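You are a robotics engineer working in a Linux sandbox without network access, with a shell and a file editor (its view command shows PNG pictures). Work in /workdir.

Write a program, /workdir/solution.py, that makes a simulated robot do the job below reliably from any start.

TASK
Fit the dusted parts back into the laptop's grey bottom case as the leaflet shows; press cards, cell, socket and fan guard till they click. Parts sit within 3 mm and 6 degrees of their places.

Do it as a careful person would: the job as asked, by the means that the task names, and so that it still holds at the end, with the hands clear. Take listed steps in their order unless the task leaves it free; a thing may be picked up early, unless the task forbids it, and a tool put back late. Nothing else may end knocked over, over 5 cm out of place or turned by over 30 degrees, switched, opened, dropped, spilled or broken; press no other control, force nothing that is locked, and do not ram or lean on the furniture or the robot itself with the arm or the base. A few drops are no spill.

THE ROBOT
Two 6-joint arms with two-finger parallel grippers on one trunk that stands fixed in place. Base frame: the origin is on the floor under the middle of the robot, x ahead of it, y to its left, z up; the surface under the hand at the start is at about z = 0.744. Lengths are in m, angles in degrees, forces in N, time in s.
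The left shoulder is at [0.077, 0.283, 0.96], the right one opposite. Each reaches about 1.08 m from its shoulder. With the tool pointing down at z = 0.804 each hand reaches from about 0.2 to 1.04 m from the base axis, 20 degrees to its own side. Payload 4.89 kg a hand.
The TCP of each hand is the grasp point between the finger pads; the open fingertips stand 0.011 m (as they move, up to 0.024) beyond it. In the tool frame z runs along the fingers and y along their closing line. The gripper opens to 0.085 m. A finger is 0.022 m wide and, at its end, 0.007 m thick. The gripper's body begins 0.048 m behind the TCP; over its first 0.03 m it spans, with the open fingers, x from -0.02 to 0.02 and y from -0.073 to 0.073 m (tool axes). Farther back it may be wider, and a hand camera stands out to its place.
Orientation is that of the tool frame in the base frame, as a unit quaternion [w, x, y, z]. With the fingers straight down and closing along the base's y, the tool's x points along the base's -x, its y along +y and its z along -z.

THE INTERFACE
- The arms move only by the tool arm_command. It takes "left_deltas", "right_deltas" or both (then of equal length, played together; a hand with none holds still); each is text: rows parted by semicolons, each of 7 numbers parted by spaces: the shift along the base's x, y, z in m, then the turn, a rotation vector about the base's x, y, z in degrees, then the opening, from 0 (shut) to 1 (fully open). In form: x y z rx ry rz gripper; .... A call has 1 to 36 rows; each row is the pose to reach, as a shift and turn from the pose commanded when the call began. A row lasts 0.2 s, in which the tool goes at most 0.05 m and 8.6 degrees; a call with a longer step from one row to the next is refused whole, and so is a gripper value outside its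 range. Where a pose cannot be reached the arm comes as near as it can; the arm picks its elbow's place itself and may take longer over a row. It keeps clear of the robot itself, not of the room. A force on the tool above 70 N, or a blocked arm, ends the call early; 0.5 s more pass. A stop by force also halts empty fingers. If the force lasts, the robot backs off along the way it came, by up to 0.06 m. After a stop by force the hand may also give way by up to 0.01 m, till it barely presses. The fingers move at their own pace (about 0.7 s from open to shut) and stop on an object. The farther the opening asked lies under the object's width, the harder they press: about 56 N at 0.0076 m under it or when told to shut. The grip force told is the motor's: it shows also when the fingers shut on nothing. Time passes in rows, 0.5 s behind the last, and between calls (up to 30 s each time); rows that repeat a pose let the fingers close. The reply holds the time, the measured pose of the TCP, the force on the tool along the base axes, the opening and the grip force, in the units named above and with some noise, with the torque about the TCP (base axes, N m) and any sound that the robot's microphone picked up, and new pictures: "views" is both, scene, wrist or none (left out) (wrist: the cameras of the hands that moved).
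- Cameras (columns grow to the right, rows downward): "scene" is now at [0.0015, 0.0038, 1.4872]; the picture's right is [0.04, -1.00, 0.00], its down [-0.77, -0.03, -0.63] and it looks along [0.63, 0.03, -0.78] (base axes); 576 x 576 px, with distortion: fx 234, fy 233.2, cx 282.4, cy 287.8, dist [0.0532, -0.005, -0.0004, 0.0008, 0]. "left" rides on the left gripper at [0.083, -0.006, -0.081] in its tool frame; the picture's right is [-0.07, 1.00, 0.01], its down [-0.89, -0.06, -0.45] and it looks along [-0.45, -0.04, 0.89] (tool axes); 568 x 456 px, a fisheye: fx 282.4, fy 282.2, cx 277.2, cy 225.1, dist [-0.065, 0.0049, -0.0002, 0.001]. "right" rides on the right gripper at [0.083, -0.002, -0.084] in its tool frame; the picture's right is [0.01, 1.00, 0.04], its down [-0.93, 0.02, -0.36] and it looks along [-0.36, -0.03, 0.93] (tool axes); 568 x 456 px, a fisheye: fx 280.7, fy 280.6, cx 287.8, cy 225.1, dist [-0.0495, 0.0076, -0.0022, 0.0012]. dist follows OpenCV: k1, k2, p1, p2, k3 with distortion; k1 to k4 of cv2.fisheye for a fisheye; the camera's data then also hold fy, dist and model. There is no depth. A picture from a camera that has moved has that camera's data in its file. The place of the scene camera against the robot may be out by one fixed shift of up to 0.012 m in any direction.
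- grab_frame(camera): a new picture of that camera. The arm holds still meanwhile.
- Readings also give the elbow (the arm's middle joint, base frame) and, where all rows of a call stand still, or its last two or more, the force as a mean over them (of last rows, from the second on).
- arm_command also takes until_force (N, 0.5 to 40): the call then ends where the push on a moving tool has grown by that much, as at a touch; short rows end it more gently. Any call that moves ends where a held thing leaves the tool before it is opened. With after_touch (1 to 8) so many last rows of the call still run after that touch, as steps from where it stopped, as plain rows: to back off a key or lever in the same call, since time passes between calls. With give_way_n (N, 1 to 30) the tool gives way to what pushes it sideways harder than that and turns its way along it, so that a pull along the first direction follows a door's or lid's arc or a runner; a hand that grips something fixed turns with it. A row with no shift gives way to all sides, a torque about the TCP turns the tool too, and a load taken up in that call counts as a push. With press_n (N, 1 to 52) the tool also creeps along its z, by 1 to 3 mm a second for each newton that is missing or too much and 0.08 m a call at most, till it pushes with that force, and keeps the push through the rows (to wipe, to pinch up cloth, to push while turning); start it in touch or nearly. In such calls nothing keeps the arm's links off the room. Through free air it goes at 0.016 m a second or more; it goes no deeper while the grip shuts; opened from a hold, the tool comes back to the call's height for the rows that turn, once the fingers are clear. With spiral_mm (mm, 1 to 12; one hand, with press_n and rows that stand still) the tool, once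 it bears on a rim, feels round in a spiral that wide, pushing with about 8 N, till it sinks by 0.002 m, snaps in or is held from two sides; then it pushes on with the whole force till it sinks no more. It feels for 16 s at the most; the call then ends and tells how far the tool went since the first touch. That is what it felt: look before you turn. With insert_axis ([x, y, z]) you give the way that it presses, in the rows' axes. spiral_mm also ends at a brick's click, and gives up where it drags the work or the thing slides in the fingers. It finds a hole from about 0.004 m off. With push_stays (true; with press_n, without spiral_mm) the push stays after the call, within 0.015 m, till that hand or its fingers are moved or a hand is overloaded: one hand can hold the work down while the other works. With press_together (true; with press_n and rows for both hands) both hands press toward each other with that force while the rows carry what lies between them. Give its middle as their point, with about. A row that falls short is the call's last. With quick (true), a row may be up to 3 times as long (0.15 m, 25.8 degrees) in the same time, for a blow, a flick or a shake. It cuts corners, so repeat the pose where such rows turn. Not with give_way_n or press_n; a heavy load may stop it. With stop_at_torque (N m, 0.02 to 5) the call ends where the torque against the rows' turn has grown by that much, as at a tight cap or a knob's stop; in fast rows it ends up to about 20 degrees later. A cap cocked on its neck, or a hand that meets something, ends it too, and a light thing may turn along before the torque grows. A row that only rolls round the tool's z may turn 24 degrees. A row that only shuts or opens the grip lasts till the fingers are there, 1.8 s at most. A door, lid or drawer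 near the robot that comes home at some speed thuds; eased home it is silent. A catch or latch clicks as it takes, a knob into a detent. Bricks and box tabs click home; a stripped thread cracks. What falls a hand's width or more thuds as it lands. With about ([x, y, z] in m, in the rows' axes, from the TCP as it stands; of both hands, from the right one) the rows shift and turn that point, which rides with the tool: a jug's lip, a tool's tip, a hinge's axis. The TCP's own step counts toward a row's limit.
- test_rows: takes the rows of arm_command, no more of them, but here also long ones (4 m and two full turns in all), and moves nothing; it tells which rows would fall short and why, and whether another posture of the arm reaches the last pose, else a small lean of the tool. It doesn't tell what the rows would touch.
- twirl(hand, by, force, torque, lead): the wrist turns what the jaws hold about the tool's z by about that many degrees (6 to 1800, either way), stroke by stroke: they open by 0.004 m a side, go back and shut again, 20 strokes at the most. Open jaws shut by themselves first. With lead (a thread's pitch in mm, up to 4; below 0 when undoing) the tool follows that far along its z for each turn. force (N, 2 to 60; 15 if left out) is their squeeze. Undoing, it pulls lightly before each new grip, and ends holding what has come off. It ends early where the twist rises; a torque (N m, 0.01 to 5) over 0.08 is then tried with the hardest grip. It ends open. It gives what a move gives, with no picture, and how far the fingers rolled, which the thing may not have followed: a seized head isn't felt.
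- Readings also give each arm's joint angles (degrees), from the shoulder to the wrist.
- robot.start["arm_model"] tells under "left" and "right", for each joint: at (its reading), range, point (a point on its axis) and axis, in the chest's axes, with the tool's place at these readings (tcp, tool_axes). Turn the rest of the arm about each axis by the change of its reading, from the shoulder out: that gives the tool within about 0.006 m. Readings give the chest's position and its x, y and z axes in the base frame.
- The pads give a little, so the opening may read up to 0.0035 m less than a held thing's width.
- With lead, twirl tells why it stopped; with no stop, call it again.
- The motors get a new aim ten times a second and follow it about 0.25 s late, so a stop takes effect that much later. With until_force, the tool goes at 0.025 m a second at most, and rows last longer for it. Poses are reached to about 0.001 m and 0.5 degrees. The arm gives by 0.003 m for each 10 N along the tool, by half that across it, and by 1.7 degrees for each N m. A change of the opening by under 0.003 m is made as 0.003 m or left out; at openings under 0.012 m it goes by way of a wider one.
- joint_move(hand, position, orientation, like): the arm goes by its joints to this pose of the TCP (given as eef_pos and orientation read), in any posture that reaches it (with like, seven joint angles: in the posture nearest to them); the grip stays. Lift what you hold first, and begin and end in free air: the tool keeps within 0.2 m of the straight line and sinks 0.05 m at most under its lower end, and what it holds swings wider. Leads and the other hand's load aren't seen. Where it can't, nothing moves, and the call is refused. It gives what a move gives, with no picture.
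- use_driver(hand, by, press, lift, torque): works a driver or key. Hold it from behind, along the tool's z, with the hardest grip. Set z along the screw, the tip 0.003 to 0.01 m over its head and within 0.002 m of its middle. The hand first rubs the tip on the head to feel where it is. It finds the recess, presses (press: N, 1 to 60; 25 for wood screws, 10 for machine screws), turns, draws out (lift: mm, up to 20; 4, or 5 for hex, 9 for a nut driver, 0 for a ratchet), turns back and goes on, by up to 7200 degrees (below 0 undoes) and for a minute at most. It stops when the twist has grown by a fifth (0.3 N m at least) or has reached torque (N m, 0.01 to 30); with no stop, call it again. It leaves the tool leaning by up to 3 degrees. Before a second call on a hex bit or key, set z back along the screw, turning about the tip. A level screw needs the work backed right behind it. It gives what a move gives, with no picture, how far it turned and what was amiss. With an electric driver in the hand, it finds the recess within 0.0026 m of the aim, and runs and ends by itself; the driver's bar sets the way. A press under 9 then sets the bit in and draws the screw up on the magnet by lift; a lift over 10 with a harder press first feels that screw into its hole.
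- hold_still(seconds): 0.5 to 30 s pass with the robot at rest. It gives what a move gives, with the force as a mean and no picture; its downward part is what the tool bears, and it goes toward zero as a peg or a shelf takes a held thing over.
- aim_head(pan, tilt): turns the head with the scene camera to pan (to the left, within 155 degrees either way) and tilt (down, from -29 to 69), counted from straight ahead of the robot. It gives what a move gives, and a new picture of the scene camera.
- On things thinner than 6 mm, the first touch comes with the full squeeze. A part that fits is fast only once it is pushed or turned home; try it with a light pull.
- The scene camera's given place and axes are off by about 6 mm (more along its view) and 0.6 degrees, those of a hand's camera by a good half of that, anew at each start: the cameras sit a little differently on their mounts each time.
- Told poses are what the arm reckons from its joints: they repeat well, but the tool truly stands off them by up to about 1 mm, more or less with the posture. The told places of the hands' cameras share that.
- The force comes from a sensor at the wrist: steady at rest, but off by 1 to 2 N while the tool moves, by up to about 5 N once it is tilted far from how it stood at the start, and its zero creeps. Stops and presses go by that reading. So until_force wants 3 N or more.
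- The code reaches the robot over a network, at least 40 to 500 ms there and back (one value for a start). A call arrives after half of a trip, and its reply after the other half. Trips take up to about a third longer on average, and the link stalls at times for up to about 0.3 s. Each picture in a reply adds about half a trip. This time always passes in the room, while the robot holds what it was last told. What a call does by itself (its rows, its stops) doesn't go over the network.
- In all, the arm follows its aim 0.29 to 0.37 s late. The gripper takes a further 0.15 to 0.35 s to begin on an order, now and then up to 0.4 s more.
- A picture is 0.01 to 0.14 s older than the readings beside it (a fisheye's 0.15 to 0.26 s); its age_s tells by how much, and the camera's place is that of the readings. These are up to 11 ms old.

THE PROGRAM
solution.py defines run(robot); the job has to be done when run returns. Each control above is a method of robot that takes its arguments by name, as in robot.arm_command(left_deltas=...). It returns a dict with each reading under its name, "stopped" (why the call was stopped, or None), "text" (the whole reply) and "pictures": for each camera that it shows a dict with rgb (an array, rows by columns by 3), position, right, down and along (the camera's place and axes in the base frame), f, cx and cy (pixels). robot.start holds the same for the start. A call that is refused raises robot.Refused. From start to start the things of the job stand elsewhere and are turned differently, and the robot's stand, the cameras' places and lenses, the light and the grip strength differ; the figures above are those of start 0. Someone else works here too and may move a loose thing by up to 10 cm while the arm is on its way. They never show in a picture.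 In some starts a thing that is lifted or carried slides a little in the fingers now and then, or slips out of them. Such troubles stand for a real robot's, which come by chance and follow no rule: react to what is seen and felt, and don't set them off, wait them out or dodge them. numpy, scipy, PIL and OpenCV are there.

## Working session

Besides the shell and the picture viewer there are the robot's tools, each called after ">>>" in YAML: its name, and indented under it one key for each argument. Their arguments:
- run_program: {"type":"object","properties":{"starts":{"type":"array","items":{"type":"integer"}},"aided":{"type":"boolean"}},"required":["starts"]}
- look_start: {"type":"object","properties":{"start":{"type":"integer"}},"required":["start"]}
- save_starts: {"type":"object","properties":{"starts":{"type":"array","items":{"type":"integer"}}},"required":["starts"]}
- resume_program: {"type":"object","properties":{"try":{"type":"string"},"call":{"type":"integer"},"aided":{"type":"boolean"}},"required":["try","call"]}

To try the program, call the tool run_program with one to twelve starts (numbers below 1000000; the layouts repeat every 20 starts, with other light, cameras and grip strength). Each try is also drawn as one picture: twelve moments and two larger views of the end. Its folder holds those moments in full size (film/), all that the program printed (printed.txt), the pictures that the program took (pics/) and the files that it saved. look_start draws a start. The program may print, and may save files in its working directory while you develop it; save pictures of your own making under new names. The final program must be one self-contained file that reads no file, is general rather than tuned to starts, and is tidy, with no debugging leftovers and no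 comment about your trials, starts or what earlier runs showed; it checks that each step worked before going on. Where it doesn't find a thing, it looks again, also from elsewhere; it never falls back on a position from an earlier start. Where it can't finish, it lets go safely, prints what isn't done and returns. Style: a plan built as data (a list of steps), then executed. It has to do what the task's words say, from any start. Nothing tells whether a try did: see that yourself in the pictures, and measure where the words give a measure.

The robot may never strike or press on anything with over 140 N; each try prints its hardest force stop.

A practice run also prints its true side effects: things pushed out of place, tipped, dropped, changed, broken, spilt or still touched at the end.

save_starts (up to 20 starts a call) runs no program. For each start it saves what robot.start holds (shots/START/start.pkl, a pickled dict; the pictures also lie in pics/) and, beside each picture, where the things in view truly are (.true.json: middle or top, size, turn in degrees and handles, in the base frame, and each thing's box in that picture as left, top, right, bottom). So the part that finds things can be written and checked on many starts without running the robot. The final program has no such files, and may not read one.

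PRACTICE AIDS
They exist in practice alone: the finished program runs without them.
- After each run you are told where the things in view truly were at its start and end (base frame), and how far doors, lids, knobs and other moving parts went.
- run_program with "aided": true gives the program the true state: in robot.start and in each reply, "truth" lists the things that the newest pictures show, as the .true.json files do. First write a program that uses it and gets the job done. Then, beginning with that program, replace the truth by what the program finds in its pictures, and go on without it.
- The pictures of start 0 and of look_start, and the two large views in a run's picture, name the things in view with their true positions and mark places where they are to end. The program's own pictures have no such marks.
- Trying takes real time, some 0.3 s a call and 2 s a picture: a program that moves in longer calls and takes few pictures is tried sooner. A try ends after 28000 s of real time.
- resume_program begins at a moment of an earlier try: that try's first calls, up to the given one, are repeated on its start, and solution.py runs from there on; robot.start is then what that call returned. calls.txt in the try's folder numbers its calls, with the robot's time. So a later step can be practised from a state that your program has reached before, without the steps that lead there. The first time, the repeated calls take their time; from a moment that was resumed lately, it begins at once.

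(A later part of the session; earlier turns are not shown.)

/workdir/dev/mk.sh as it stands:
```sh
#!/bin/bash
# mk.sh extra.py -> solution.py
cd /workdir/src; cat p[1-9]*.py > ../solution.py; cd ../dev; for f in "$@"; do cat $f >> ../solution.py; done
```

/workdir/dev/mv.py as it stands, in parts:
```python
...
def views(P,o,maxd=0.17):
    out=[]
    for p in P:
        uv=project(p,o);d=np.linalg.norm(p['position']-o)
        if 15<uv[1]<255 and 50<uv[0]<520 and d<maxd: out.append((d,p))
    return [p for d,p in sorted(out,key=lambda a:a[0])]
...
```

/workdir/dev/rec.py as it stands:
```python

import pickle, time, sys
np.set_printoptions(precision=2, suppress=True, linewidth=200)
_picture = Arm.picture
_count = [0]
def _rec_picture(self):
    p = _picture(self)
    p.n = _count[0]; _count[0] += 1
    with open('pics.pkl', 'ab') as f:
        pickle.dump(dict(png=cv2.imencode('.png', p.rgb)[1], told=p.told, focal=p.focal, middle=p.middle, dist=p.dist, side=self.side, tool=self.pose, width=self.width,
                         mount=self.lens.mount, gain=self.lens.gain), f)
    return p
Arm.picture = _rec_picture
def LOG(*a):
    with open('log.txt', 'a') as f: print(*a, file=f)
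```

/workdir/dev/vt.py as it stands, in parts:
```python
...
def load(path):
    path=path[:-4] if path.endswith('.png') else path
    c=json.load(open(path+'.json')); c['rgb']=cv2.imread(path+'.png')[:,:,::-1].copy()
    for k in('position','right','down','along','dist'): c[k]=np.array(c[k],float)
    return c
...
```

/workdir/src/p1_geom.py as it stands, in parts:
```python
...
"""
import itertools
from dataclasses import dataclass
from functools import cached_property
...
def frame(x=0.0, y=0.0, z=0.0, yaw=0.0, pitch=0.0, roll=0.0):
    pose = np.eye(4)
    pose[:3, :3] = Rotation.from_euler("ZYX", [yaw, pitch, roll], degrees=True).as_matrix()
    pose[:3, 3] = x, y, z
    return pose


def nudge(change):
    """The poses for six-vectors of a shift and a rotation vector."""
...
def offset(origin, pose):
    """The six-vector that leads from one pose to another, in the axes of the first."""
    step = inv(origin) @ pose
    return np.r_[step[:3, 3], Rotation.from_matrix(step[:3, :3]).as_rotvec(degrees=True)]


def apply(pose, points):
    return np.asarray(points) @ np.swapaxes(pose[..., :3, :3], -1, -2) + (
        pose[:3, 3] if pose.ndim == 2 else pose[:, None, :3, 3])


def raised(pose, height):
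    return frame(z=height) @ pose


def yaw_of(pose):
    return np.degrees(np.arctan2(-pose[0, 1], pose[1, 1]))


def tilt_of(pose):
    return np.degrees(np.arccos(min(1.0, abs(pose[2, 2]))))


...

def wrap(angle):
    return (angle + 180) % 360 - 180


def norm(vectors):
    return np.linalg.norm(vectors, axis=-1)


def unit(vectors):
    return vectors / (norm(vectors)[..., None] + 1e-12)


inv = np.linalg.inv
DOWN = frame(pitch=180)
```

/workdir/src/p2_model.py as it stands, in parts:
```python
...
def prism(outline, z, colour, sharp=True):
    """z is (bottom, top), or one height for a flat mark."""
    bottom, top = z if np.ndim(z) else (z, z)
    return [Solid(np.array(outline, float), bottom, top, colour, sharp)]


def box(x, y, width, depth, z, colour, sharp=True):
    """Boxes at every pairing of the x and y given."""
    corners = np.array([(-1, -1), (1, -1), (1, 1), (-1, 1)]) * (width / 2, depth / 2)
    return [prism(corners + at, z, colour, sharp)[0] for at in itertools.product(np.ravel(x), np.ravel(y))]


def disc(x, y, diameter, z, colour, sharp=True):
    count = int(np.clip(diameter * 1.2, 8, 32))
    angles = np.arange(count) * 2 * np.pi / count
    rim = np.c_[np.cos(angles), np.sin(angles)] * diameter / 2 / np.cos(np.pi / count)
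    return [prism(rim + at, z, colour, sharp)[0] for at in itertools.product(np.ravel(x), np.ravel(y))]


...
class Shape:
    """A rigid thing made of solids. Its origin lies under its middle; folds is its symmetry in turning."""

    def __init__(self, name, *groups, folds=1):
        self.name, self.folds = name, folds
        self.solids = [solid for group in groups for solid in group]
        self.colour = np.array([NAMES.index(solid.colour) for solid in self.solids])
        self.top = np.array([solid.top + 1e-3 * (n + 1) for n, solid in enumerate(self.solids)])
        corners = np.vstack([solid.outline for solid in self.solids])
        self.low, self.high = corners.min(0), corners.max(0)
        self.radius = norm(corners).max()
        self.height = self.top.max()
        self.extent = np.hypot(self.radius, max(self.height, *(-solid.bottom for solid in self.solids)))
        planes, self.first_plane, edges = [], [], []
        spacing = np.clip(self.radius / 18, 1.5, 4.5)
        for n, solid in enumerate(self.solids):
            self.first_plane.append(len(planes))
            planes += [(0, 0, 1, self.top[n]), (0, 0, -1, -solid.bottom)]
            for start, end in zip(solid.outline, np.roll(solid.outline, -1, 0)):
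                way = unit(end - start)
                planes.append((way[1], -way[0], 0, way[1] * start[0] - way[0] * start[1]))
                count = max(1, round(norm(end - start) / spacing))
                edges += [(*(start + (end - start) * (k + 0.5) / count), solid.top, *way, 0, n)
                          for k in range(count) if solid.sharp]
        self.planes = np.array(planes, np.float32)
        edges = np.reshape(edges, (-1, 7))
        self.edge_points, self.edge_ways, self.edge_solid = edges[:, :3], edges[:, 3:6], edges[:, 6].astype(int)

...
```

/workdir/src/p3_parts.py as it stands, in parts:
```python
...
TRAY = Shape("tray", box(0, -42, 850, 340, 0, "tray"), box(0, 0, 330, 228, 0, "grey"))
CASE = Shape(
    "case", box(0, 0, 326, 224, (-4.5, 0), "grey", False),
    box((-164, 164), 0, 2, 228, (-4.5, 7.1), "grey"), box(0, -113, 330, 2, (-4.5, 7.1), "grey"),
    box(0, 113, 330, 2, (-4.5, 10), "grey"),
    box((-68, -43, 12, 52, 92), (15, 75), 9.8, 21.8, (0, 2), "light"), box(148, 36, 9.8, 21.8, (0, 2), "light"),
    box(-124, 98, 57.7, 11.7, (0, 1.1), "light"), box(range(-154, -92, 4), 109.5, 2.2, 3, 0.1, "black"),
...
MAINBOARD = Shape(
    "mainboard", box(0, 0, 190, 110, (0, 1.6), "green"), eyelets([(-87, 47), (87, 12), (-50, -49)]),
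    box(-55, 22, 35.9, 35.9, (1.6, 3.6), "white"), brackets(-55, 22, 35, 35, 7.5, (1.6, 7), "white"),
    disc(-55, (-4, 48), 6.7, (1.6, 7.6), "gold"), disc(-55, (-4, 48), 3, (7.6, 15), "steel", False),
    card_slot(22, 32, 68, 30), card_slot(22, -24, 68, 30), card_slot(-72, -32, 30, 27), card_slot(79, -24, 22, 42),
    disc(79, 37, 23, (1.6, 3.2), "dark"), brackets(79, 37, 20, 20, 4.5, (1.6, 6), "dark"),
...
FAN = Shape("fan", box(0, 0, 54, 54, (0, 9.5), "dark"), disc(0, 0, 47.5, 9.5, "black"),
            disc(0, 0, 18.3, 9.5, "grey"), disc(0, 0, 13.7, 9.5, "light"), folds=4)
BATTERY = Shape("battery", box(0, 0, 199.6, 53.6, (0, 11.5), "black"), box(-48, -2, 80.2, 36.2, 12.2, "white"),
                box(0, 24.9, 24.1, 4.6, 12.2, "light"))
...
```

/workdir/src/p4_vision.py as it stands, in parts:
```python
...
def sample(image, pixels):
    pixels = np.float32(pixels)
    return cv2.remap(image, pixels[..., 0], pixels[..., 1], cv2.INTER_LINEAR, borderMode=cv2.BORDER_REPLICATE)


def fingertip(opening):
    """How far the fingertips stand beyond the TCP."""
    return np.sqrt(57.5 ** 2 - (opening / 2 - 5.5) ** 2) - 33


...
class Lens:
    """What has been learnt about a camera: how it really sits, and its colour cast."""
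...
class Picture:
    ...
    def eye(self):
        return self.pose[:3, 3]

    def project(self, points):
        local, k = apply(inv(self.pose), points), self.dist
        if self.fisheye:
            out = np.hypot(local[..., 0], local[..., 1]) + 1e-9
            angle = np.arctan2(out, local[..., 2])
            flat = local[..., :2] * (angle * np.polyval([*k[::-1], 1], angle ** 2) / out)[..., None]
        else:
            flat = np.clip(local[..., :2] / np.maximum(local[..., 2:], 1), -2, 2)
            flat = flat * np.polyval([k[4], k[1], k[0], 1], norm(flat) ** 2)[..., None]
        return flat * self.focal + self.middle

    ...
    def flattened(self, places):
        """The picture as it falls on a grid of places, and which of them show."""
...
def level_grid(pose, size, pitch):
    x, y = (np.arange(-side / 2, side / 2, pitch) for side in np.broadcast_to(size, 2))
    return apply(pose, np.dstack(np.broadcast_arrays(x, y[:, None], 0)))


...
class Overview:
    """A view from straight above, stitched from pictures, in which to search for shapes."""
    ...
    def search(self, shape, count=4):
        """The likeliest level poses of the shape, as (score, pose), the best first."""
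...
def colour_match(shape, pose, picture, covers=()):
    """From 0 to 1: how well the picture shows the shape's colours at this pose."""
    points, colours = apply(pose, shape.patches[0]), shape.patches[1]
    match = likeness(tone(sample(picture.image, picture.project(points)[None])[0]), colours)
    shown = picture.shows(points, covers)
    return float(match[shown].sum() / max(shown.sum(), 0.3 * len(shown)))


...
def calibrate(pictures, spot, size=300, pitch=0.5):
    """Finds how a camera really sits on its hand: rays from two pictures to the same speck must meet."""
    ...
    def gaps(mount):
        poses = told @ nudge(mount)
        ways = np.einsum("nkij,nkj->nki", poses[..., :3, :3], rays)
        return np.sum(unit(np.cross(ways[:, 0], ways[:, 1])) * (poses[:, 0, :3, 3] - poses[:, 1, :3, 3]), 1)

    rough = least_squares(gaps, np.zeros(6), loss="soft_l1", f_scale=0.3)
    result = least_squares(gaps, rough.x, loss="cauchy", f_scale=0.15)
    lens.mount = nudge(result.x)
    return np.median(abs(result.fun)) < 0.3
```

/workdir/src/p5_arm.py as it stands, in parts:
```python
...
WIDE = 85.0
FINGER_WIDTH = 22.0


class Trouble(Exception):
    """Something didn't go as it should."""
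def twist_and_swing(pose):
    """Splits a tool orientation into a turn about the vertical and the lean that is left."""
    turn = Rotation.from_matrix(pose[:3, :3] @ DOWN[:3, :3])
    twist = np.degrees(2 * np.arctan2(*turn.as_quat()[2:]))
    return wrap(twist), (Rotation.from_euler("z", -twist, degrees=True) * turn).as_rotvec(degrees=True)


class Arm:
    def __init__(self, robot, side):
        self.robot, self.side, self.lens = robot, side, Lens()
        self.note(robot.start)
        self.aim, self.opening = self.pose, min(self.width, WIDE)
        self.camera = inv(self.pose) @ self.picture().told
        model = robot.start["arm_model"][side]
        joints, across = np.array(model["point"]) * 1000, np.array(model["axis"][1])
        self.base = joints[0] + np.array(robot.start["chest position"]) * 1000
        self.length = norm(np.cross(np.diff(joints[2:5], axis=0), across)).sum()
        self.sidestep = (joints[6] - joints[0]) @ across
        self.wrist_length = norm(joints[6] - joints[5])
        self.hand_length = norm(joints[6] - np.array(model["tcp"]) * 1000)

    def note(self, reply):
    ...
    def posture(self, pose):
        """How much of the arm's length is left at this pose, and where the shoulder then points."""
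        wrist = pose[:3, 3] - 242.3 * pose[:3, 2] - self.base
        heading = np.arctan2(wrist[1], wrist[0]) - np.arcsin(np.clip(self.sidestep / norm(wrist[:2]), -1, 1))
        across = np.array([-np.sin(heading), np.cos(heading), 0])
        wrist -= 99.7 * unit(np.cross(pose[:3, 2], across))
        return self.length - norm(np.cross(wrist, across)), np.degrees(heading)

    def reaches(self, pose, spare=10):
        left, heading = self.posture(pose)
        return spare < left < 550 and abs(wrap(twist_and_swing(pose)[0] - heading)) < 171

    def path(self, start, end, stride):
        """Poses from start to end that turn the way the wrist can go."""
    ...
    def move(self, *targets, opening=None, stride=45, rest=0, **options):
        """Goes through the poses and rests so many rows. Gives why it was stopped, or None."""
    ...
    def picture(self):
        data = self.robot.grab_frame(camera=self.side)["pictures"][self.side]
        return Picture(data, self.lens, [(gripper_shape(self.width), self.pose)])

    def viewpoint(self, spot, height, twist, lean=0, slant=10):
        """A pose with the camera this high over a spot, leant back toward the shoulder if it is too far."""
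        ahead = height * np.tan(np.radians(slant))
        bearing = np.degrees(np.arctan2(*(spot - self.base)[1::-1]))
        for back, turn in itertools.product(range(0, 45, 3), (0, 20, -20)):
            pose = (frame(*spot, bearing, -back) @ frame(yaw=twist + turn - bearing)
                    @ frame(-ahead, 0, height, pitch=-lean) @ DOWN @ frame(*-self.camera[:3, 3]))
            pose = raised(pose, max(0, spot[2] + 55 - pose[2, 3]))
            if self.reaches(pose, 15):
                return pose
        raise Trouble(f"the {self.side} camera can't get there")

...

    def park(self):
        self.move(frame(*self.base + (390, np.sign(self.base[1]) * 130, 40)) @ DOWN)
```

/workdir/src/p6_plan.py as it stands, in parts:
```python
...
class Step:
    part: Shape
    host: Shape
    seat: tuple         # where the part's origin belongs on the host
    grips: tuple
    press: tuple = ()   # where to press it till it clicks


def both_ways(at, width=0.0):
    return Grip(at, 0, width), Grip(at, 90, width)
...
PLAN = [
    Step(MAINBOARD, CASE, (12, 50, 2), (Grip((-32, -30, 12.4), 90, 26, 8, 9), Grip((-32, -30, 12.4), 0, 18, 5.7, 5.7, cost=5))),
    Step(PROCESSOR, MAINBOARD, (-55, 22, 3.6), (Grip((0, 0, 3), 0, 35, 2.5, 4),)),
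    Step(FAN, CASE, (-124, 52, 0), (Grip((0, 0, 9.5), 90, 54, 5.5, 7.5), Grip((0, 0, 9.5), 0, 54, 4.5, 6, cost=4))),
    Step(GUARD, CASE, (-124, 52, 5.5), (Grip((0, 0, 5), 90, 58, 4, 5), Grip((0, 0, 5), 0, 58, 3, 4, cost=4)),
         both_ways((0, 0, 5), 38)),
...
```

```bash
cd /workdir/src && python - <<'E'
s=open('p5_arm.py').read()
i=s.index("    def viewpoint(");j=s.index("    def park(")
s=s[:i]+'''    def viewpoints(self, spot, height, twist, lean, slant):
        """Poses with the camera this high over a spot, and how far each strays from what is asked."""
        ahead = height * np.tan(np.radians(slant))
        bearing = np.degrees(np.arctan2(*(spot - self.base)[1::-1]))
        for back, turn in itertools.product(range(0, 45, 4), (0, 20, -20, 60, -60, 100, -100, 140, -140)):
            pose = (frame(*spot, bearing, -back) @ frame(yaw=twist + turn - bearing)
                    @ frame(-ahead, 0, height, pitch=-lean) @ DOWN @ frame(*-self.camera))
            yield raised(pose, max(0, spot[2] + 55 - pose[2, 3])), back + abs(turn) / 5

    def hull(self, opening):
        """The outermost points of the hand, in the tool frame."""
        return np.vstack([corners((0, 0, fingertip(opening)), FINGER_WIDTH, opening + 14),
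                          corners((0, 0, -48), 40, 146), corners(self.camera + (0, 0, 10), 50, 50)])

'''+s[j:]
s=s.replace("self.camera = inv(self.pose) @ self.picture().told","self.camera = apply(inv(self.pose), self.picture().eye)")
s=s.replace('''        self.wrist_length = norm(joints[6] - joints[5])
        self.hand_length = norm(joints[6] - np.array(model["tcp"]) * 1000)
''','')
open('p5_arm.py','w').write(s)
s=open('p1_geom.py').read()
s=s.replace('''def wrap(angle)''','''def corners(middle, width, depth):
    return middle + np.array([(-1, -1, 0), (1, -1, 0), (1, 1, 0), (-1, 1, 0)]) * (width / 2, depth / 2, 0)


def wrap(angle)''').replace("import itertools\n","import copy\nimport itertools\n")
open('p1_geom.py','w').write(s)
s=open('p2_model.py').read()
s=s.replace('''    corners = np.array([(-1, -1), (1, -1), (1, 1), (-1, 1)]) * (width / 2, depth / 2)
    return [prism(corners + at, z, colour, sharp)[0] for at in itertools.product(np.ravel(x), np.ravel(y))]''','''    rim = corners(0, width, depth)[:, :2]
    return [prism(rim + at, z, colour, sharp)[0] for at in itertools.product(np.ravel(x), np.ravel(y))]''')
s=s.replace('''        corners = np.vstack([solid.outline for solid in self.solids])
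        self.low, self.high = corners.min(0), corners.max(0)
        self.radius = norm(corners).max()
''','''        rims = np.vstack([solid.outline for solid in self.solids])
        self.low, self.high = rims.min(0), rims.max(0)
        self.hull = corners((*(self.low + self.high) / 2, 0), *self.high - self.low)
        self.radius = norm(rims).max()
''')
open('p2_model.py','w').write(s)
s=open('p4_vision.py').read()
s=s.replace('''    def project(self, points):''','''    def relative_to(self, origin):
        """The same picture in other axes, such as those of the hand that took it."""
        other = copy.copy(self)
        other.told = inv(origin) @ self.told
        other.covers = [(shape, inv(origin) @ pose) for shape, pose in self.covers]
        return other

    def project(self, points):''')
s=s.replace("return np.median(abs(result.fun)) < 0.3","return np.median(abs(result.fun)) < 0.6")
open('p4_vision.py','w').write(s)
E
python - <<'E'
import pickle,numpy as np
np.set_printoptions(precision=1,suppress=True)
for k in (0,5):
    s=pickle.load(open(f'/workdir/shots/{k}/start.pkl','rb'))
    m=s['arm_model']['left']
    print(np.array(m['point'])*1000,np.round(m['axis'],2).tolist(),m['tcp'],m['range'])
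print([k for k in s])
E
```

```text
[[ 60.  420.    0. ]
 [ 77.2 283.1   0. ]
 [ 77.2 283.1   0. ]
 [109.8 419.2 422.1]
 [486.  466.5 322.6]
 [501.8 340.5 322.6]
 [600.8 352.9 222.4]] [[0.0, 0.0, -1.0], [-0.12, 0.99, 0.0], [0.0, 0.0, 0.0], [-0.12, 0.99, 0.0], [0.12, -0.99, 0.0], [0.99, 0.12, -0.0], [0.0, 0.0, 1.0]] [0.6005, 0.3529, 0.0803] [[-170.0, 170.0], [-95.0, 112.0], [0.0, 0.0], [2.0, 164.0], [-66.0, 273.0], [-170.0, 170.0], [-175.0, 175.0]]
[[ 60.  420.    0. ]
 [ 41.5 283.2   0. ]
 [ 41.5 283.2   0. ]
 [ 48.8 414.4 424.9]
 [432.2 362.7 361.8]
 [415.2 236.8 361.8]
 [514.3 223.4 261.8]] [[0.0, 0.0, -1.0], [0.13, 0.99, 0.0], [0.0, 0.0, 0.0], [0.13, 0.99, 0.0], [-0.13, -0.99, 0.0], [0.99, -0.13, -0.0], [0.0, 0.0, 1.0]] [0.5143, 0.2234, 0.1198] [[-170.0, 170.0], [-95.0, 112.0], [0.0, 0.0], [2.0, 164.0], [-66.0, 273.0], [-170.0, 170.0], [-175.0, 175.0]]
['stopped', 'text', 'time_s', 'left_eef_pos', 'left_orientation', 'left_wrist_force', 'left_torque', 'left_gripper_width', 'left_finger_force', 'left_joint angles', 'left_elbow', 'right_eef_pos', 'right_orientation', 'right_wrist_force', 'right_torque', 'right_gripper_width', 'right_finger_force', 'right_joint angles', 'right_elbow', 'chest position', 'chest axes', 'head pan, tilt', 'pictures', 'arm_model']
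```

```bash
cd /workdir/src && python - <<'E'
s=open('p5_arm.py').read()
s=s.replace("FINGER_WIDTH = 22.0\n","FINGER_WIDTH = 22.0\nHAND_LENGTH = 242.3\nWRIST_OFFSET = 99.7\n").replace("- 242.3 *","- HAND_LENGTH *").replace("-= 99.7 *","-= WRIST_OFFSET *")
open('p5_arm.py','w').write(s)
s=open('p2_model.py').read()
s=s.replace('''    """A rigid thing made of solids. Its origin lies under its middle; folds is its symmetry in turning."""

    def __init__(self, name, *groups, folds=1):
        self.name, self.folds = name, folds''','''    """A rigid thing made of solids, with its origin under its middle.

    folds tells in how many turns it looks the same from above. If these differ from the side, mark holds
    points of a light patch that only one side has.
    """

    def __init__(self, name, *groups, folds=1, mark=None):
        self.name, self.folds, self.mark = name, folds, mark''')
open('p2_model.py','w').write(s)
s=open('p3_parts.py').read()
s=s.replace('''disc(0, 0, 13.7, 9.5, "light"), folds=4)''','''disc(0, 0, 13.7, 9.5, "light"),
            folds=4, mark=np.linspace((-20, 27, 6), (20, 27, 6), 21))''')
open('p3_parts.py','w').write(s)
E
cat > p7_job.py <<'E'
# --------------------------------------------------------------------------------------------- job

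CLEARANCE = 38.0                            # height over the case floor at which things are carried
LYING = (1.5, 1.5, 1.0, 1.0, 1.0, 3.0)      # doubts about a pose, along and about its axes
FIXED = (1.5, 1.5, 1.0, 0.1, 0.1, 1.0)


@dataclass
class Hold:
    """One way for an arm to hold a part."""
    arm: Arm
    grip: Grip
    tool: np.ndarray    # the tool's pose on the part
    turn: float         # which of a symmetric part's like turns is meant


class Job:
    def __init__(self, robot):
        self.robot = robot
        self.arms = [Arm(robot, "left"), Arm(robot, "right")]
        self.arm = self.arms[1]
        self.case = None
        self.views = {}
        self.fitted = []    # (shape, pose in the case)

    # Moving about

    def use(self, arm):
        if arm is not self.arm:
            self.arm.park()
            self.arm = arm

    def nearest_arm(self, pose):
        return min(self.arms, key=lambda arm: norm(arm.base - pose[:3, 3]) - 60 * (arm is self.arm))

    def intrusion(self, points):
        """How far the points reach into the room that the leaflet may take behind the case."""
        _, back, up = apply(inv(self.case), points).T
        return max(0.0, np.max(back - 145 - 0.55 * up))

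    def aloft(self, pose, hull, least=0.0):
        return raised(pose, max(least, self.case[2, 3] + CLEARANCE - apply(pose, hull)[:, 2].min()))

    def travel(self, target, hull, **options):
        """Takes the hand to a pose, over the parts and in front of the leaflet."""
        arm, poses = self.arm, []
        ends = self.aloft(arm.aim, hull), self.aloft(target, hull)
        route = arm.path(*ends, 40)
        for pose, allowed in zip(route, np.linspace(*(self.intrusion(apply(end, hull)) for end in ends), len(route) + 1)[1:]):
            pose = frame(*self.case[:3, 1] * min(0, allowed - self.intrusion(apply(pose, hull)))) @ pose
            inward = unit((arm.base - pose[:3, 3]) * (1, 1, 0))
            poses.append(frame(*inward * max(0, 4 - arm.posture(pose)[0]) * 1.2) @ pose)
        stopped = arm.move(ends[0], *poses, target, **options)
        if stopped:
            raise Trouble(f"the arm was stopped: {stopped}")

    def look(self, spot, height, turn=0, lean=0, slant=10):
        """A picture from this high over a spot. With no turn, the camera is on the robot's side of the hand."""
        arm, hull = self.arm, self.arm.hull(WIDE)
        options = [(stray + 3 * self.intrusion(apply(pose, hull)), pose)
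                   for pose, stray in arm.viewpoints(spot, height, yaw_of(self.case) + 90 + turn, lean, slant)
                   if arm.reaches(pose, 15)]
        if not options:
            raise Trouble(f"the {arm.side} camera can't get there")
        self.travel(min(options, key=lambda option: option[0])[1], hull, opening=WIDE, rest=4)
        return arm.picture()

    def approach(self, goal, hull, **options):
        """Ends above the goal, with one picture from there and one from beside it."""
        over, pictures = self.aloft(goal, hull, 20), []
        heading = frame(yaw=twist_and_swing(over)[0])
        sides = [frame(*apply(heading, shift)) @ over for shift in ((65, 0, 0), (40, 45, 0), (40, -45, 0), (0, 55, 0),
                                                                     (0, -55, 0), (-45, 0, 0))]
        beside = min(sides, key=lambda pose: self.intrusion(apply(pose, hull)) + 1e3 * (not self.arm.reaches(pose, 6)))
        for pose in (beside, over):
            self.travel(pose, hull, rest=4, **options)
            pictures.append(self.arm.picture())
        return pictures

    # Finding things

    def covers(self):
        return [(shape, self.case @ pose) for shape, pose in self.fitted if shape is not MAINBOARD]

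    def survey(self, arm, wider=0):
        self.use(arm)
        side = -np.sign(arm.base[1])
        self.views[arm] = [self.look(apply(self.case, (side * x, y, 0)), 230, slant=5)
                           for x, y in ((80, 50), (80, -150 - wider), (330 + wider, -150 - wider), (330 + wider, 50))]
        return self.views[arm]

    def prepare(self):
        """Finds the case and learns how the hand cameras sit."""
        scene = Picture(self.robot.start["pictures"]["scene"], Lens())
        self.case = Overview([scene], frame(800, 0, 752, -90), (1500, 800), 6).search(TRAY)[0][1]
        for arm in self.arms[::-1]:
            self.arms[0].park() if arm is self.arm else None
            side = -np.sign(arm.base[1])
            pictures = self.survey(arm) + [self.look(apply(self.case, (side * x, y, 10)), 160, turn, lean, 10 + lean)
                                           for turn, lean, x, y in CALIBRATION_VIEWS]
            calibrate(pictures, apply(self.case, (side * 250, -40, 10)), 340, 0.55)
            floor = np.median(pictures[0].flattened(level_grid(self.case, 150, 4))[0], (0, 1))
            arm.lens.gain = np.float32(floor.mean() / floor)
        pictures = [picture for views in self.views.values() for picture in views[:2]]
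        rough = Overview(pictures, self.case, (480, 380), 2).search(CASE)[0][1]
        self.case, score, _ = max((fit(CASE, raised(rough, height), pictures, (5, 5, 8, 0.05, 0.05, 2), 10)
                                   for height in (-12, -4, 4, 12)), key=lambda result: result[1])
        if score < 0.35:
            raise Trouble("the case isn't to be seen")

    def sightings(self, shape, overview, count):
        return [pose for _, pose in overview.search(shape, count + 3)
                if all(norm((pose - place)[:2, 3]) > 8 for _, place in self.covers())][:count]

    def inspect(self, shape, rough):
        """Takes a close look for the part round this pose. Gives its exact pose, or None."""
        self.use(self.nearest_arm(rough))
        spot, height = np.r_[rough[:2, 3], self.case[2, 3] + 6], 130 + 0.7 * shape.radius
        pictures = [self.look(spot, height, slant=slant) for slant in (0, 28)]
        overview = Overview(pictures[:1], frame(*spot), 2 * shape.radius + 130, np.clip(shape.radius / 35, 0.8, 2))
        found = [measure(shape, pose, pictures) for pose in self.sightings(shape, overview, 3)]
        found = [(edges, colour_match(shape, pose, pictures[0]), pose) for pose, edges, _ in found]
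        edges, colours, pose = max(found, key=lambda entry: 2 * entry[0] + entry[1])
        if edges < (0.62 if shape.radius < 50 else 0.47) or colours < 0.35:
            return None
        return pose if shape.mark is None else self.way_round(shape, pose)

    def way_round(self, shape, pose):
        """Looks at the part's sides for its mark."""
        corner = yaw_of(pose) - yaw_of(self.case) + 45
        pictures = [self.look(pose[:3, 3], 135, (corner - 45) % 90 + turn, slant=45) for turn in (45, -135)]

        def lightness(option):
            points = apply(option, shape.mark)
            picture = max(pictures, key=lambda picture: unit(picture.eye - points.mean(0)) @ option[:3, 1])
            return np.percentile(sample(picture.image, picture.project(points)[None]).mean(2), 30)

        return max((pose @ frame(yaw=360 * n / shape.folds) for n in range(shape.folds)), key=lightness)

    def find(self, shape, last_seen):
        pose = None if last_seen is None else self.inspect(shape, last_seen)
        for wider in (None, 0, 90):
            for arm in self.arms if pose is None and wider is not None else ():
                self.survey(arm, wider)
            if pose is None:
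                bench = Overview(sum(self.views.values(), []), self.case @ frame(0, -40, 6), (1140, 570), 1.5)
                poses = (self.inspect(shape, rough) for rough in self.sightings(shape, bench, 2 if wider is None else 4))
                pose = next((pose for pose in poses if pose is not None), None)
            if pose is not None:
                return pose
        raise Trouble("it isn't to be seen")

    def host_pose(self, step):
        return self.case @ dict(self.fitted).get(step.host, np.eye(4))

    def seat(self, step, pictures=(), covers=()):
        """The pose in which the part belongs; pictures of its host bring that up to date."""
        if pictures:
            known = self.host_pose(step)
            seen, score, _ = fit(step.host, known, pictures, FIXED, 6, [*self.covers(), *covers] + [
                (shape, self.case @ pose) for shape, pose in self.fitted[:1] if step.host is CASE])
            if score < 0.3:
                raise Trouble(f"the {step.host.name} isn't where it was")
            self.case = seen @ inv(known) @ self.case
        return self.host_pose(step) @ frame(*step.seat)

    # Handling a part

    def choose(self, step, pose, failed):
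        """The best way to hold the part, both where it lies and where it belongs."""
        part, seat, options = step.part, self.seat(step), []
        turns = np.arange(0, 360, 360 / part.folds) if part.mark is None else [0]
        for grip, flip, lean in itertools.product(step.grips, (0, 180), range(-40, 41, 4)):
            tool = grip.tool(lean, flip)
            for arm in self.arms:
                hull = arm.hull(grip.width + 10)
                for turn in turns if arm.reaches(raised(seat @ tool, 30), 7) else ():
                    ends = pose @ frame(yaw=turn) @ tool, seat @ tool
                    if arm.reaches(raised(ends[0], 30), 7) and apply(tool, arm.camera)[2] > 55:
                        cost = (grip.cost + abs(lean) + 2 * (arm is not self.arm) + 12 * failed.count(grip)
                                + abs(wrap(yaw_of(ends[0]) - yaw_of(ends[1]))) / 30
                                + sum(self.intrusion(apply(end, hull)) / 3 + norm(end[:3, 3] - arm.base) / 100 for end in ends))
                        options.append((cost, Hold(arm, grip, tool, turn)))
        if not options:
            raise Trouble("it is out of reach")
        return min(options, key=lambda option: option[0])[1]

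    def pick(self, step, pose, hold):
        """Grips the part and lifts it. Gives its pose in the hand."""
        arm, width, pose = hold.arm, hold.grip.width, pose @ frame(yaw=hold.turn)
        self.use(arm)
        pictures = self.approach(pose @ hold.tool, arm.hull(width + 10), opening=width + 10)
        pose, score, _ = fit(step.part, pose, pictures, LYING, 7)
        if score < 0.42:
            raise Trouble("it has been moved")
        arm.move(pose @ raised(hold.tool, 14))
        if arm.move(pose @ hold.tool, stride=3, until_force=4, rest=1) and (arm.pose - pose @ hold.tool)[2, 3] > 1.2:
            raise Trouble("something is in the fingers' way")
        arm.move(opening=width - step.squeeze, rest=4)
        held = inv(arm.pose) @ pose
        if not -3.6 < arm.width - width < 1.5 or arm.reply[arm.side + "_finger_force"] < 8:
            raise Trouble("the fingers missed it")
        if arm.move(raised(arm.aim, 12), stride=4):
            raise Trouble("it slipped out")
        return held

    def aim(self, step, hold, held):
        """Carries the part over its seat. Gives the tool's pose that sets it in."""
        arm, part = hold.arm, step.part
        hull = np.vstack([arm.hull(hold.grip.width), apply(held, part.hull)])
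        pictures = self.approach(self.seat(step) @ inv(held), hull, stride=30)
        doubt = (0.2, 1.0, 0.2, 2.0, 0.7, 0.7) if hold.grip.across == 0 else (1.0, 0.2, 0.2, 0.7, 2.0, 0.7)
        in_hand = [picture.relative_to(picture.covers[0][1]) for picture in pictures]
        held, score, _ = fit(part, held, in_hand, doubt if part.radius < 60 else (3, 3, 3, 4, 4, 3), 8)
        if score < 0.4:
            raise Trouble("it has shifted in the fingers")
        for picture in pictures:
            picture.covers.append((part, picture.covers[0][1] @ held))
        return self.seat(step, pictures) @ inv(held), held

    def place(self, step, hold, held):
        arm = hold.arm
        goal, held = self.aim(step, hold, held)
        for shift in ((0, 0), (0.9, 0), (-0.9, 0), (0, 0.9), (0, -0.9)):
            arm.move(frame(*shift, step.rim + 4) @ goal, stride=8)
            arm.move(frame(*shift, -3) @ goal, stride=1, until_force=4, rest=1)
            if (arm.pose - goal)[2, 3] < 1.5:
                break
        arm.move(opening=hold.grip.width + 4, rest=3)
        arm.move(raised(arm.aim, 15), stride=5)

    def misfit(self, step):
        """Looks at the part in its seat. Gives how far off it is, as a six-vector."""
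        spot = self.seat(step)[:3, 3]
        turn = twist_and_swing(self.arm.aim)[0] - yaw_of(self.case) - 90
        pictures = [self.look(spot, 135 + 0.4 * step.part.radius, turn, slant=slant) for slant in (30, 0)]
        seat = self.seat(step, pictures, [(step.part, self.seat(step))])
        pose, score, _ = fit(step.part, seat, pictures, (3, 3, 3, 4, 4, 4), 7)
        if score < 0.4:
            raise Trouble("it isn't in its seat")
        return offset(seat, pose)

    def press(self, step):
        arm, seat = self.arm, self.seat(step)
        options = [(abs(lean) + abs(wrap(yaw_of(seat @ grip.tool(0, flip)) - yaw_of(arm.aim))) / 60, grip, seat @ grip.tool(lean, flip))
                   for grip, flip, lean in itertools.product(step.press, (0, 180), range(-20, 21, 4))]
        _, grip, goal = min((option for option in options if arm.reaches(raised(option[2], 25), 6)), key=lambda option: option[0])
        self.travel(raised(goal, 8), arm.hull(grip.width), opening=grip.width, rest=3)
        arm.move(raised(goal, -3), stride=1, until_force=4)
        for force in (8, 15, 25, 35, 50):
            arm.move(rest=6, press_n=force)
            arm.aim = arm.pose
            if "click" in arm.reply["text"]:
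                break
        arm.move(raised(goal, 15))

    def fit_part(self, step):
        failed, pose = [], None
        for _ in range(2):
            try:
                pose = self.find(step.part, pose)
                hold = self.choose(step, pose, failed)
                failed.append(hold.grip)
                self.place(step, hold, self.pick(step, pose, hold))
                pose = self.seat(step)
                off = self.misfit(step)
                if step.press:
                    self.press(step)
                    off = self.misfit(step)
                self.fitted.append((step.part, inv(self.case) @ self.seat(step) @ nudge(off)))
                return True
            except Trouble as trouble:
                print(f"{step.part.name}: {trouble}")
                self.arm.move(opening=min(WIDE, self.arm.width + 10), rest=2)
                self.arm.move(raised(self.arm.aim, 30))
        return False


def run(robot):
    job = Job(robot)
    job.prepare()
    for step in PLAN:
        if not job.fit_part(step) and step.part is MAINBOARD:
            break
        if step.part is MAINBOARD:
            job.survey(job.arms[0])
    job.arm.park()
E
python - <<'E'
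s=open('/workdir/src/p6_plan.py').read()
s=s.replace('''    press: tuple = ()   # where to press it till it clicks
''','''    press: tuple = ()   # where to press it till it clicks
    rim: float = 6.0    # how high the pins or brackets of its seat stand
    squeeze: float = 5.0  # how far under its width the fingers are told to go
''')
s=s.rstrip()+'''
CALIBRATION_VIEWS = [(40, 22, 250, 0), (120, -8, 230, -70), (120, 22, 290, -40), (40, -8, 290, -80),
                     (-40, 22, 220, -70), (-120, -8, 290, -40), (-120, 22, 230, -40), (-40, -8, 250, 0)]


'''
open('/workdir/src/p6_plan.py','w').write(s)
E
cat >> /workdir/dev/rec.py <<'E'
def _f(v): return ' '.join('%.2f'%x for x in np.ravel(v))
_move = Arm.move
_calls=[0]
def _rec_move(self, *targets, **kw):
    want = targets[-1] if targets else self.aim
    r = _move(self, *targets, **kw)
    extra = {k: v for k, v in self.reply.items() if not k.startswith(('left_', 'right_', 'chest', 'head')) and k not in ('text', 'pictures', 'truth', 'time_s', 'stopped')}
    if len(targets) < 2 or r:
        e = Rotation.from_matrix(self.pose[:3,:3] @ want[:3,:3].T).as_rotvec(degrees=True)
        LOG('   mv t%.0f' % self.reply['time_s'], self.side[0], {k: (round(v,1) if isinstance(v,float) else v) for k, v in kw.items() if k not in ('rest', 'stride')}, 'z %.1f' % self.pose[2,3], 'err', _f((self.pose - want)[:3, 3]), '|', _f(e), 'F', np.round(self.force,1), 'w %.1f' % self.width,
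            'g %.0f' % self.reply[self.side + '_finger_force'], r or '', extra or '')
    if kw.get('press_n') or kw.get('spiral_mm') or r:
        with open('texts.txt', 'a') as f: print(kw, [l for l in self.reply['text'].split('\n') if not l.startswith(('left_', 'right_', 'chest', 'head'))], file=f)
    return r
Arm.move = _rec_move
_fit = fit
_depth = [0]
def fit(shape, pose, pictures, doubt, *a, **kw):
    r = _fit(shape, pose, pictures, doubt, *a, **kw)
    who = sys._getframe(1).f_code.co_name
    if not _depth[0] and not who.startswith('<'):
        LOG('  fit', who, shape.name, 'pics', [p.n for p in pictures], 'moved', _f(offset(pose, r[0])), 'score %.2f n %d' % r[1:3])
        with open('fits.pkl', 'ab') as f: pickle.dump((who, shape.name, [(p.n, inv(p.pose) @ r[0]) for p in pictures], r[1]), f)
    return r
_measure = measure
def measure(shape, rough, pictures, *a, **kw):
    _depth[0] += 1
    r = _measure(shape, rough, pictures, *a, **kw)
    _depth[0] -= 1
    LOG('  measure', shape.name, 'pics', [p.n for p in pictures], 'at', np.round(r[0][:3,3],1), 'yaw %.1f tilt %.1f' % (yaw_of(r[0]), tilt_of(r[0])), 'e %.2f c %.2f' % (r[1], colour_match(shape, r[0], pictures[0])))
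    with open('fits.pkl', 'ab') as f: pickle.dump(('measure', shape.name, [(p.n, inv(p.pose) @ r[0]) for p in pictures], r[1]), f)
    return r
def _wrap(name, show):
    inner = getattr(Job, name)
    def outer(self, *a, **kw):
        try: r = inner(self, *a, **kw)
        except Trouble as t:
            LOG(' TROUBLE', name, t); raise
        s = show(self, a, r)
        if s: LOG(' ' + name.upper(), s)
        return r
    setattr(Job, name, outer)
_wrap('choose', lambda j, a, r: '%s %s across %d at %s lean %.0f twist %.0f turn %.0f' % (a[0].part.name, r.arm.side, r.grip.across, r.grip.at, tilt_of(r.tool), twist_and_swing(r.tool)[0], r.turn) if r else 'none')
_wrap('misfit', lambda j, a, r: a[0].part.name + ' ' + _f(r))
_wrap('fit_part', lambda j, a, r: '%s %s t=%.0f\n' % (a[0].part.name, r, j.arm.reply['time_s']))
for _n in ('pick', 'place', 'find', 'press'): _wrap(_n, lambda j, a, r: None)
E
cd /workdir/dev; echo "PLAN=PLAN[:2]" > x.py; ./mk.sh rec.py x.py; python -c "import sys;sys.path.insert(0,'/workdir');import solution"
```

```text
(no output)
```

>>> run_program:
  starts: [4]
  aided: true

```text
start 4: the program ran to its end; ended at 218 s after 112 calls; force stops 0; side effects: none; picture: runs/012_start4/film.png
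truly, at the start (base frame, m): dusted mainboard middle [0.855, 0.288, 0.773], turned 135.0 degrees; laptop processor middle [0.607, 0.157, 0.764], turned 91.0 degrees; copper heat pipe middle [0.711, 0.331, 0.761], turned -88.0 degrees; laptop fan middle [0.622, 0.401, 0.759], turned -163.0 degrees; laptop battery middle [0.886, -0.295, 0.76], turned 88.0 degrees; laptop disk middle [0.773, -0.268, 0.767], turned 96.0 degrees; laptop speaker middle [0.668, -0.192, 0.759], turned 91.0 degrees; laptop speaker middle [0.63, -0.342, 0.759], turned -85.0 degrees; port board middle [0.781, -0.358, 0.767], turned 100.0 degrees; steel fan guard middle [0.625, 0.292, 0.763], turned -81.0 degrees; laptop memory card middle [0.611, 0.077, 0.763], turned 101.0 degrees; laptop memory card middle [0.621, -0.024, 0.763], turned 88.0 degrees; wireless card middle [0.62, -0.102, 0.763], turned -107.0 degrees; flash card middle [0.619, -0.165, 0.763], turned 90.0 degrees; clock cell middle [0.61, 0.215, 0.763], turned -108.0 degrees; charging socket middle [0.634, -0.248, 0.76], turned 134.0 degrees
truly, at the end (base frame, m): dusted mainboard middle [0.839, 0.01, 0.768], turned -88.0 degrees; laptop processor middle [0.607, 0.161, 0.764], turned 93.0 degrees; copper heat pipe middle [0.711, 0.331, 0.761], turned -88.0 degrees; laptop fan middle [0.622, 0.401, 0.759], turned -163.0 degrees; laptop battery middle [0.886, -0.295, 0.76], turned 88.0 degrees; laptop disk middle [0.773, -0.268, 0.767], turned 96.0 degrees; laptop speaker middle [0.668, -0.192, 0.759], turned 91.0 degrees; laptop speaker middle [0.63, -0.342, 0.759], turned -85.0 degrees; port board middle [0.781, -0.358, 0.767], turned 100.0 degrees; steel fan guard middle [0.625, 0.292, 0.763], turned -81.0 degrees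; laptop memory card middle [0.611, 0.077, 0.763], turned 101.0 degrees; laptop memory card middle [0.621, -0.024, 0.763], turned 88.0 degrees; wireless card middle [0.62, -0.102, 0.763], turned -107.0 degrees; flash card middle [0.619, -0.165, 0.763], turned 90.0 degrees; clock cell middle [0.61, 0.215, 0.763], turned -108.0 degrees; charging socket middle [0.634, -0.248, 0.76], turned 134.0 degrees
processor: the fingers missed it
processor: the fingers missed it
```

```bash
cd /workdir/runs/012_start4; cat log.txt | tail -n +4; cat texts.txt | cut -c1-400 | head
```

```text
  measure mainboard pics [26, 27] at [899.7 247.6 764.5] yaw 137.7 tilt 11.1 e 0.21 c 0.50
  measure mainboard pics [26, 27] at [881.  262.3 766.5] yaw -44.3 tilt 2.9 e 0.24 c 0.36
 CHOOSE mainboard left across 90 at (-32, -30, 12.4) lean 0 twist -180 turn 0
  fit pick mainboard pics [28, 29] moved -0.13 -0.69 0.29 0.22 -0.14 0.04 score 0.76 n 797
   mv t131 l {} z 808.0 err 0.49 -0.31 0.20 | 0.09 -0.28 0.05 F [-0.2  0.   0.7] w 37.0 g 0  {"left joints allow a turn about the tool's z of": [130.0, -220.0]}
   mv t133 l {'until_force': 4} z 793.7 err 0.03 -0.08 -0.10 | 0.09 -0.28 0.05 F [ 0.1 -0.5  0.2] w 36.3 g 0  {"left joints allow a turn about the tool's z of": [130.0, -220.0]}
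   mv t135 l {'opening': 21.0} z 793.9 err 0.33 -0.18 0.10 | 0.02 -0.13 0.05 F [ 0.3 -0.1  0.5] w 26.1 g 19  {"left joints allow a turn about the tool's z of": [130.0, -220.0]}
   mv t137 l {} z 805.3 err 0.13 -0.18 -0.50 | 0.02 -0.13 0.05 F [-0.1 -0.4 -1.2] w 26.1 g 19  {"left joints allow a turn about the tool's z of": [130.0, -220.0]}
  fit aim mainboard pics [30, 31] moved 0.01 -0.48 0.01 0.05 -0.24 0.10 score 0.74 n 628
  fit seat case pics [30, 31] moved -0.39 -0.31 0.52 -0.00 -0.01 -0.28 score 0.61 n 181
   mv t148 l {} z 798.8 err -0.26 -0.04 0.02 | -0.13 -0.17 0.14 F [ 0.4 -0.1 -0.8] w 26.1 g 19  {"left joints allow a turn about the tool's z of": [280.0, -60.0]}
   mv t151 l {'until_force': 4} z 788.7 err 0.34 0.06 2.92 | -0.13 -0.17 0.14 F [ 0.3 -0.3  1. ] w 26.1 g 20 stopped in row 15 (left hand): the force on the tool changed by as much as was asked; the commanded pose now lies on the row's line, as far along as the tool got {"left joints allow a turn about the tool's z of": [280.0, -60.0], 'stopped in row 15 (left hand)': "the force on the tool changed by as much as was asked; the commanded pose now lies on the row's line, as far along as the tool got"}
   mv t154 l {'opening': 30} z 788.7 err 0.00 0.00 0.00 | 0.00 0.00 0.00 F [ 0.1 -0.1  0.4] w 30.4 g 0  {"left joints allow a turn about the tool's z of": [280.0, -60.0]}
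   mv t155 l {} z 803.7 err 0.00 0.20 0.00 | 0.00 0.00 0.00 F [ 0.3 -0.1 -0.1] w 30.4 g 0  {"left joints allow a turn about the tool's z of": [280.0, -60.0]}
  fit seat case pics [32, 33] moved -0.14 -0.21 -0.56 0.02 0.01 0.11 score 0.58 n 748
  fit misfit mainboard pics [32, 33] moved 0.14 1.03 1.03 -0.17 -0.05 -0.02 score 0.67 n 935
 MISFIT mainboard 0.14 1.03 1.03 -0.17 -0.05 -0.02
 FIT_PART mainboard True t=160

  measure processor pics [38, 39] at [606.1 157.3 761.3] yaw 91.2 tilt 0.5 e 0.75 c 0.74
  measure processor pics [38, 39] at [606.1 157.4 761.3] yaw -88.7 tilt 0.9 e 0.67 c 0.69
  measure processor pics [38, 39] at [606.  157.4 761.3] yaw 1.3 tilt 1.0 e 0.47 c 0.65
 CHOOSE processor left across 0 at (0, 0, 3) lean 0 twist -90 turn 0
  fit pick processor pics [40, 41] moved 0.10 0.01 0.16 -0.17 0.13 0.09 score 0.75 n 279
   mv t188 l {} z 799.9 err -0.27 0.59 0.71 | -0.01 0.32 -0.05 F [ 0.1 -0.1  0.2] w 45.2 g 0  {"left joints allow a turn about the tool's z of": [190.0, -160.0]}
   mv t190 l {'until_force': 4} z 785.3 err -0.22 0.20 0.11 | -0.01 0.32 -0.05 F [ 0.  -0.2  0.5] w 45.2 g 0  {"left joints allow a turn about the tool's z of": [190.0, -160.0]}
   mv t192 l {'opening': 30.0} z 785.3 err -0.32 0.20 0.11 | 0.10 -0.13 -0.05 F [ 0.8 -0.7  0.2] w 30.4 g 0  {"left joints allow a turn about the tool's z of": [190.0, -160.0]}
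 TROUBLE pick the fingers missed it
   mv t194 l {'opening': 40.4} z 785.3 err -0.32 0.20 0.11 | 0.10 -0.13 -0.05 F [ 0.6 -0.4  0.3] w 40.3 g 0  {"left joints allow a turn about the tool's z of": [190.0, -160.0]}
   mv t195 l {} z 815.3 err -0.22 0.50 0.11 | 0.11 -0.13 -0.16 F [ 0.  -0.4  0.1] w 40.3 g 0  {"left joints allow a turn about the tool's z of": [190.0, -160.0]}
  measure processor pics [42, 43] at [606.5 159.7 761.9] yaw 92.4 tilt 0.5 e 0.72 c 0.75
  measure processor pics [42, 43] at [606.4 159.7 761.9] yaw -87.6 tilt 0.8 e 0.65 c 0.70
  measure processor pics [42, 43] at [606.4 159.7 761.9] yaw 2.5 tilt 1.1 e 0.46 c 0.66
 CHOOSE processor left across 0 at (0, 0, 3) lean 0 twist -90 turn 0
  fit pick processor pics [44, 45] moved 0.02 -0.09 -0.14 -0.24 0.20 0.11 score 0.76 n 279
   mv t208 l {} z 799.7 err 0.69 -0.28 0.21 | -0.20 -0.07 0.08 F [0.4 0.  0.1] w 45.2 g 0  {"left joints allow a turn about the tool's z of": [190.0, -160.0]}
   mv t210 l {'until_force': 4} z 785.9 err 0.41 -0.22 0.41 | -0.08 0.04 0.08 F [0.2 0.1 0.8] w 45.2 g 0  {"left joints allow a turn about the tool's z of": [190.0, -160.0]}
   mv t212 l {'opening': 30.0} z 785.6 err 0.21 0.08 0.11 | -0.08 0.04 0.08 F [0.1 0.2 0.4] w 30.0 g 0  {"left joints allow a turn about the tool's z of": [190.0, -160.0]}
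 TROUBLE pick the fingers missed it
   mv t214 l {'opening': 40.0} z 785.6 err 0.21 0.08 0.11 | -0.08 0.04 0.08 F [0.2 0.  0.3] w 39.9 g 0  {"left joints allow a turn about the tool's z of": [190.0, -160.0]}
   mv t215 l {} z 815.7 err 0.01 0.08 0.21 | -0.08 0.04 0.08 F [ 0.2 -0.1  0. ] w 39.9 g 0  {"left joints allow a turn about the tool's z of": [190.0, -160.0]}
 FIT_PART processor False t=215

   mv t218 l {} z 999.8 err -0.20 -0.50 0.00 | -0.23 -0.23 0.23 F [0.2 0.1 0.2] w 39.9 g 0  {"left joints allow a turn about the tool's z of": [130.0, -210.0]}
{'stride': 1, 'until_force': 4, 'rest': 1} ['time_s: 151.3', "left joints allow a turn about the tool's z of: [280.0, -60.0]", "stopped in row 15 (left hand): the force on the tool changed by as much as was asked; the commanded pose now lies on the row's line, as far along as the tool got"]
```

```bash
cd /workdir/dev; sed -i "s/if not k.startswith(('left_', 'right_', 'chest', 'head')) and k not in/if not k.startswith(('left', 'right', 'chest', 'head', 'stopped')) and k not in/; s/r or '', extra or '')/('STOP' if 'as was asked' in r else r) if r else '', extra or '')/" rec.py
cat > x.py <<'E'
def run(robot):
    L,R=Arm(robot,'left'),Arm(robot,'right')
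    rp=np.eye(4);rp[:3,0]=(0,0,1);rp[:3,2]=(0,1,0);rp[:3,1]=np.cross(rp[:3,2],rp[:3,0]);rp[:3,3]=(650,0,900)
    print(R.move(frame(650,-100,1000,-90)@DOWN))
    print(R.move(frame(650,-100,1000,-90,45)@DOWN,frame(650,0,900,-90,80)@DOWN,rest=3),np.round(R.pose,2))
    cam=R.picture().pose
    tip=apply(cam,(0,-8,55))
    print(L.move(frame(*tip+(0,80,120),-90)@DOWN))
    for yaw,op in((-90,35),(-90,0),(-45,35),(0,35)):
        print(L.move(frame(*tip+(0,0,23),yaw)@DOWN,opening=op,rest=6,stride=15))
        R.picture()
E
./mk.sh rec.py x.py
```

```text
(no output)
```

>>> run_program:
  starts: [4]
  aided: true

```text
start 4: the program ran to its end; ended at 25 s after 14 calls; force stops 0; side effects: none; picture: runs/013_start4/film.png
truly, at the start (base frame, m): dusted mainboard middle [0.855, 0.288, 0.773], turned 135.0 degrees; laptop processor middle [0.607, 0.157, 0.764], turned 91.0 degrees; copper heat pipe middle [0.711, 0.331, 0.761], turned -88.0 degrees; laptop fan middle [0.622, 0.401, 0.759], turned -163.0 degrees; laptop battery middle [0.886, -0.295, 0.76], turned 88.0 degrees; laptop disk middle [0.773, -0.268, 0.767], turned 96.0 degrees; laptop speaker middle [0.668, -0.192, 0.759], turned 91.0 degrees; laptop speaker middle [0.63, -0.342, 0.759], turned -85.0 degrees; port board middle [0.781, -0.358, 0.767], turned 100.0 degrees; steel fan guard middle [0.625, 0.292, 0.763], turned -81.0 degrees; laptop memory card middle [0.611, 0.077, 0.763], turned 101.0 degrees; laptop memory card middle [0.621, -0.024, 0.763], turned 88.0 degrees; wireless card middle [0.62, -0.102, 0.763], turned -107.0 degrees; flash card middle [0.619, -0.165, 0.763], turned 90.0 degrees; clock cell middle [0.61, 0.215, 0.763], turned -108.0 degrees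; charging socket middle [0.634, -0.248, 0.76], turned 134.0 degrees
truly, at the end (base frame, m): dusted mainboard middle [0.855, 0.288, 0.773], turned 135.0 degrees; laptop processor middle [0.607, 0.157, 0.764], turned 91.0 degrees; copper heat pipe middle [0.711, 0.331, 0.761], turned -88.0 degrees; laptop fan middle [0.622, 0.401, 0.759], turned -163.0 degrees; laptop battery middle [0.886, -0.295, 0.76], turned 88.0 degrees; laptop disk middle [0.773, -0.268, 0.767], turned 96.0 degrees; laptop speaker middle [0.668, -0.192, 0.759], turned 91.0 degrees; laptop speaker middle [0.63, -0.342, 0.759], turned -85.0 degrees; port board middle [0.781, -0.358, 0.767], turned 100.0 degrees; steel fan guard middle [0.625, 0.292, 0.763], turned -81.0 degrees; laptop memory card middle [0.611, 0.077, 0.763], turned 101.0 degrees; laptop memory card middle [0.621, -0.024, 0.763], turned 88.0 degrees; wireless card middle [0.62, -0.102, 0.763], turned -107.0 degrees; flash card middle [0.619, -0.165, 0.763], turned 90.0 degrees; clock cell middle [0.61, 0.215, 0.763], turned -108.0 degrees; charging socket middle [0.634, -0.248, 0.76], turned 134.0 degrees
None
None [[  0.     1.     0.   650.  ]
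 [  0.18   0.     0.98  -0.4 ]
 [  0.98   0.    -0.18 900.2 ]
 [  0.     0.     0.     1.  ]]
None
None
None
None
None
```

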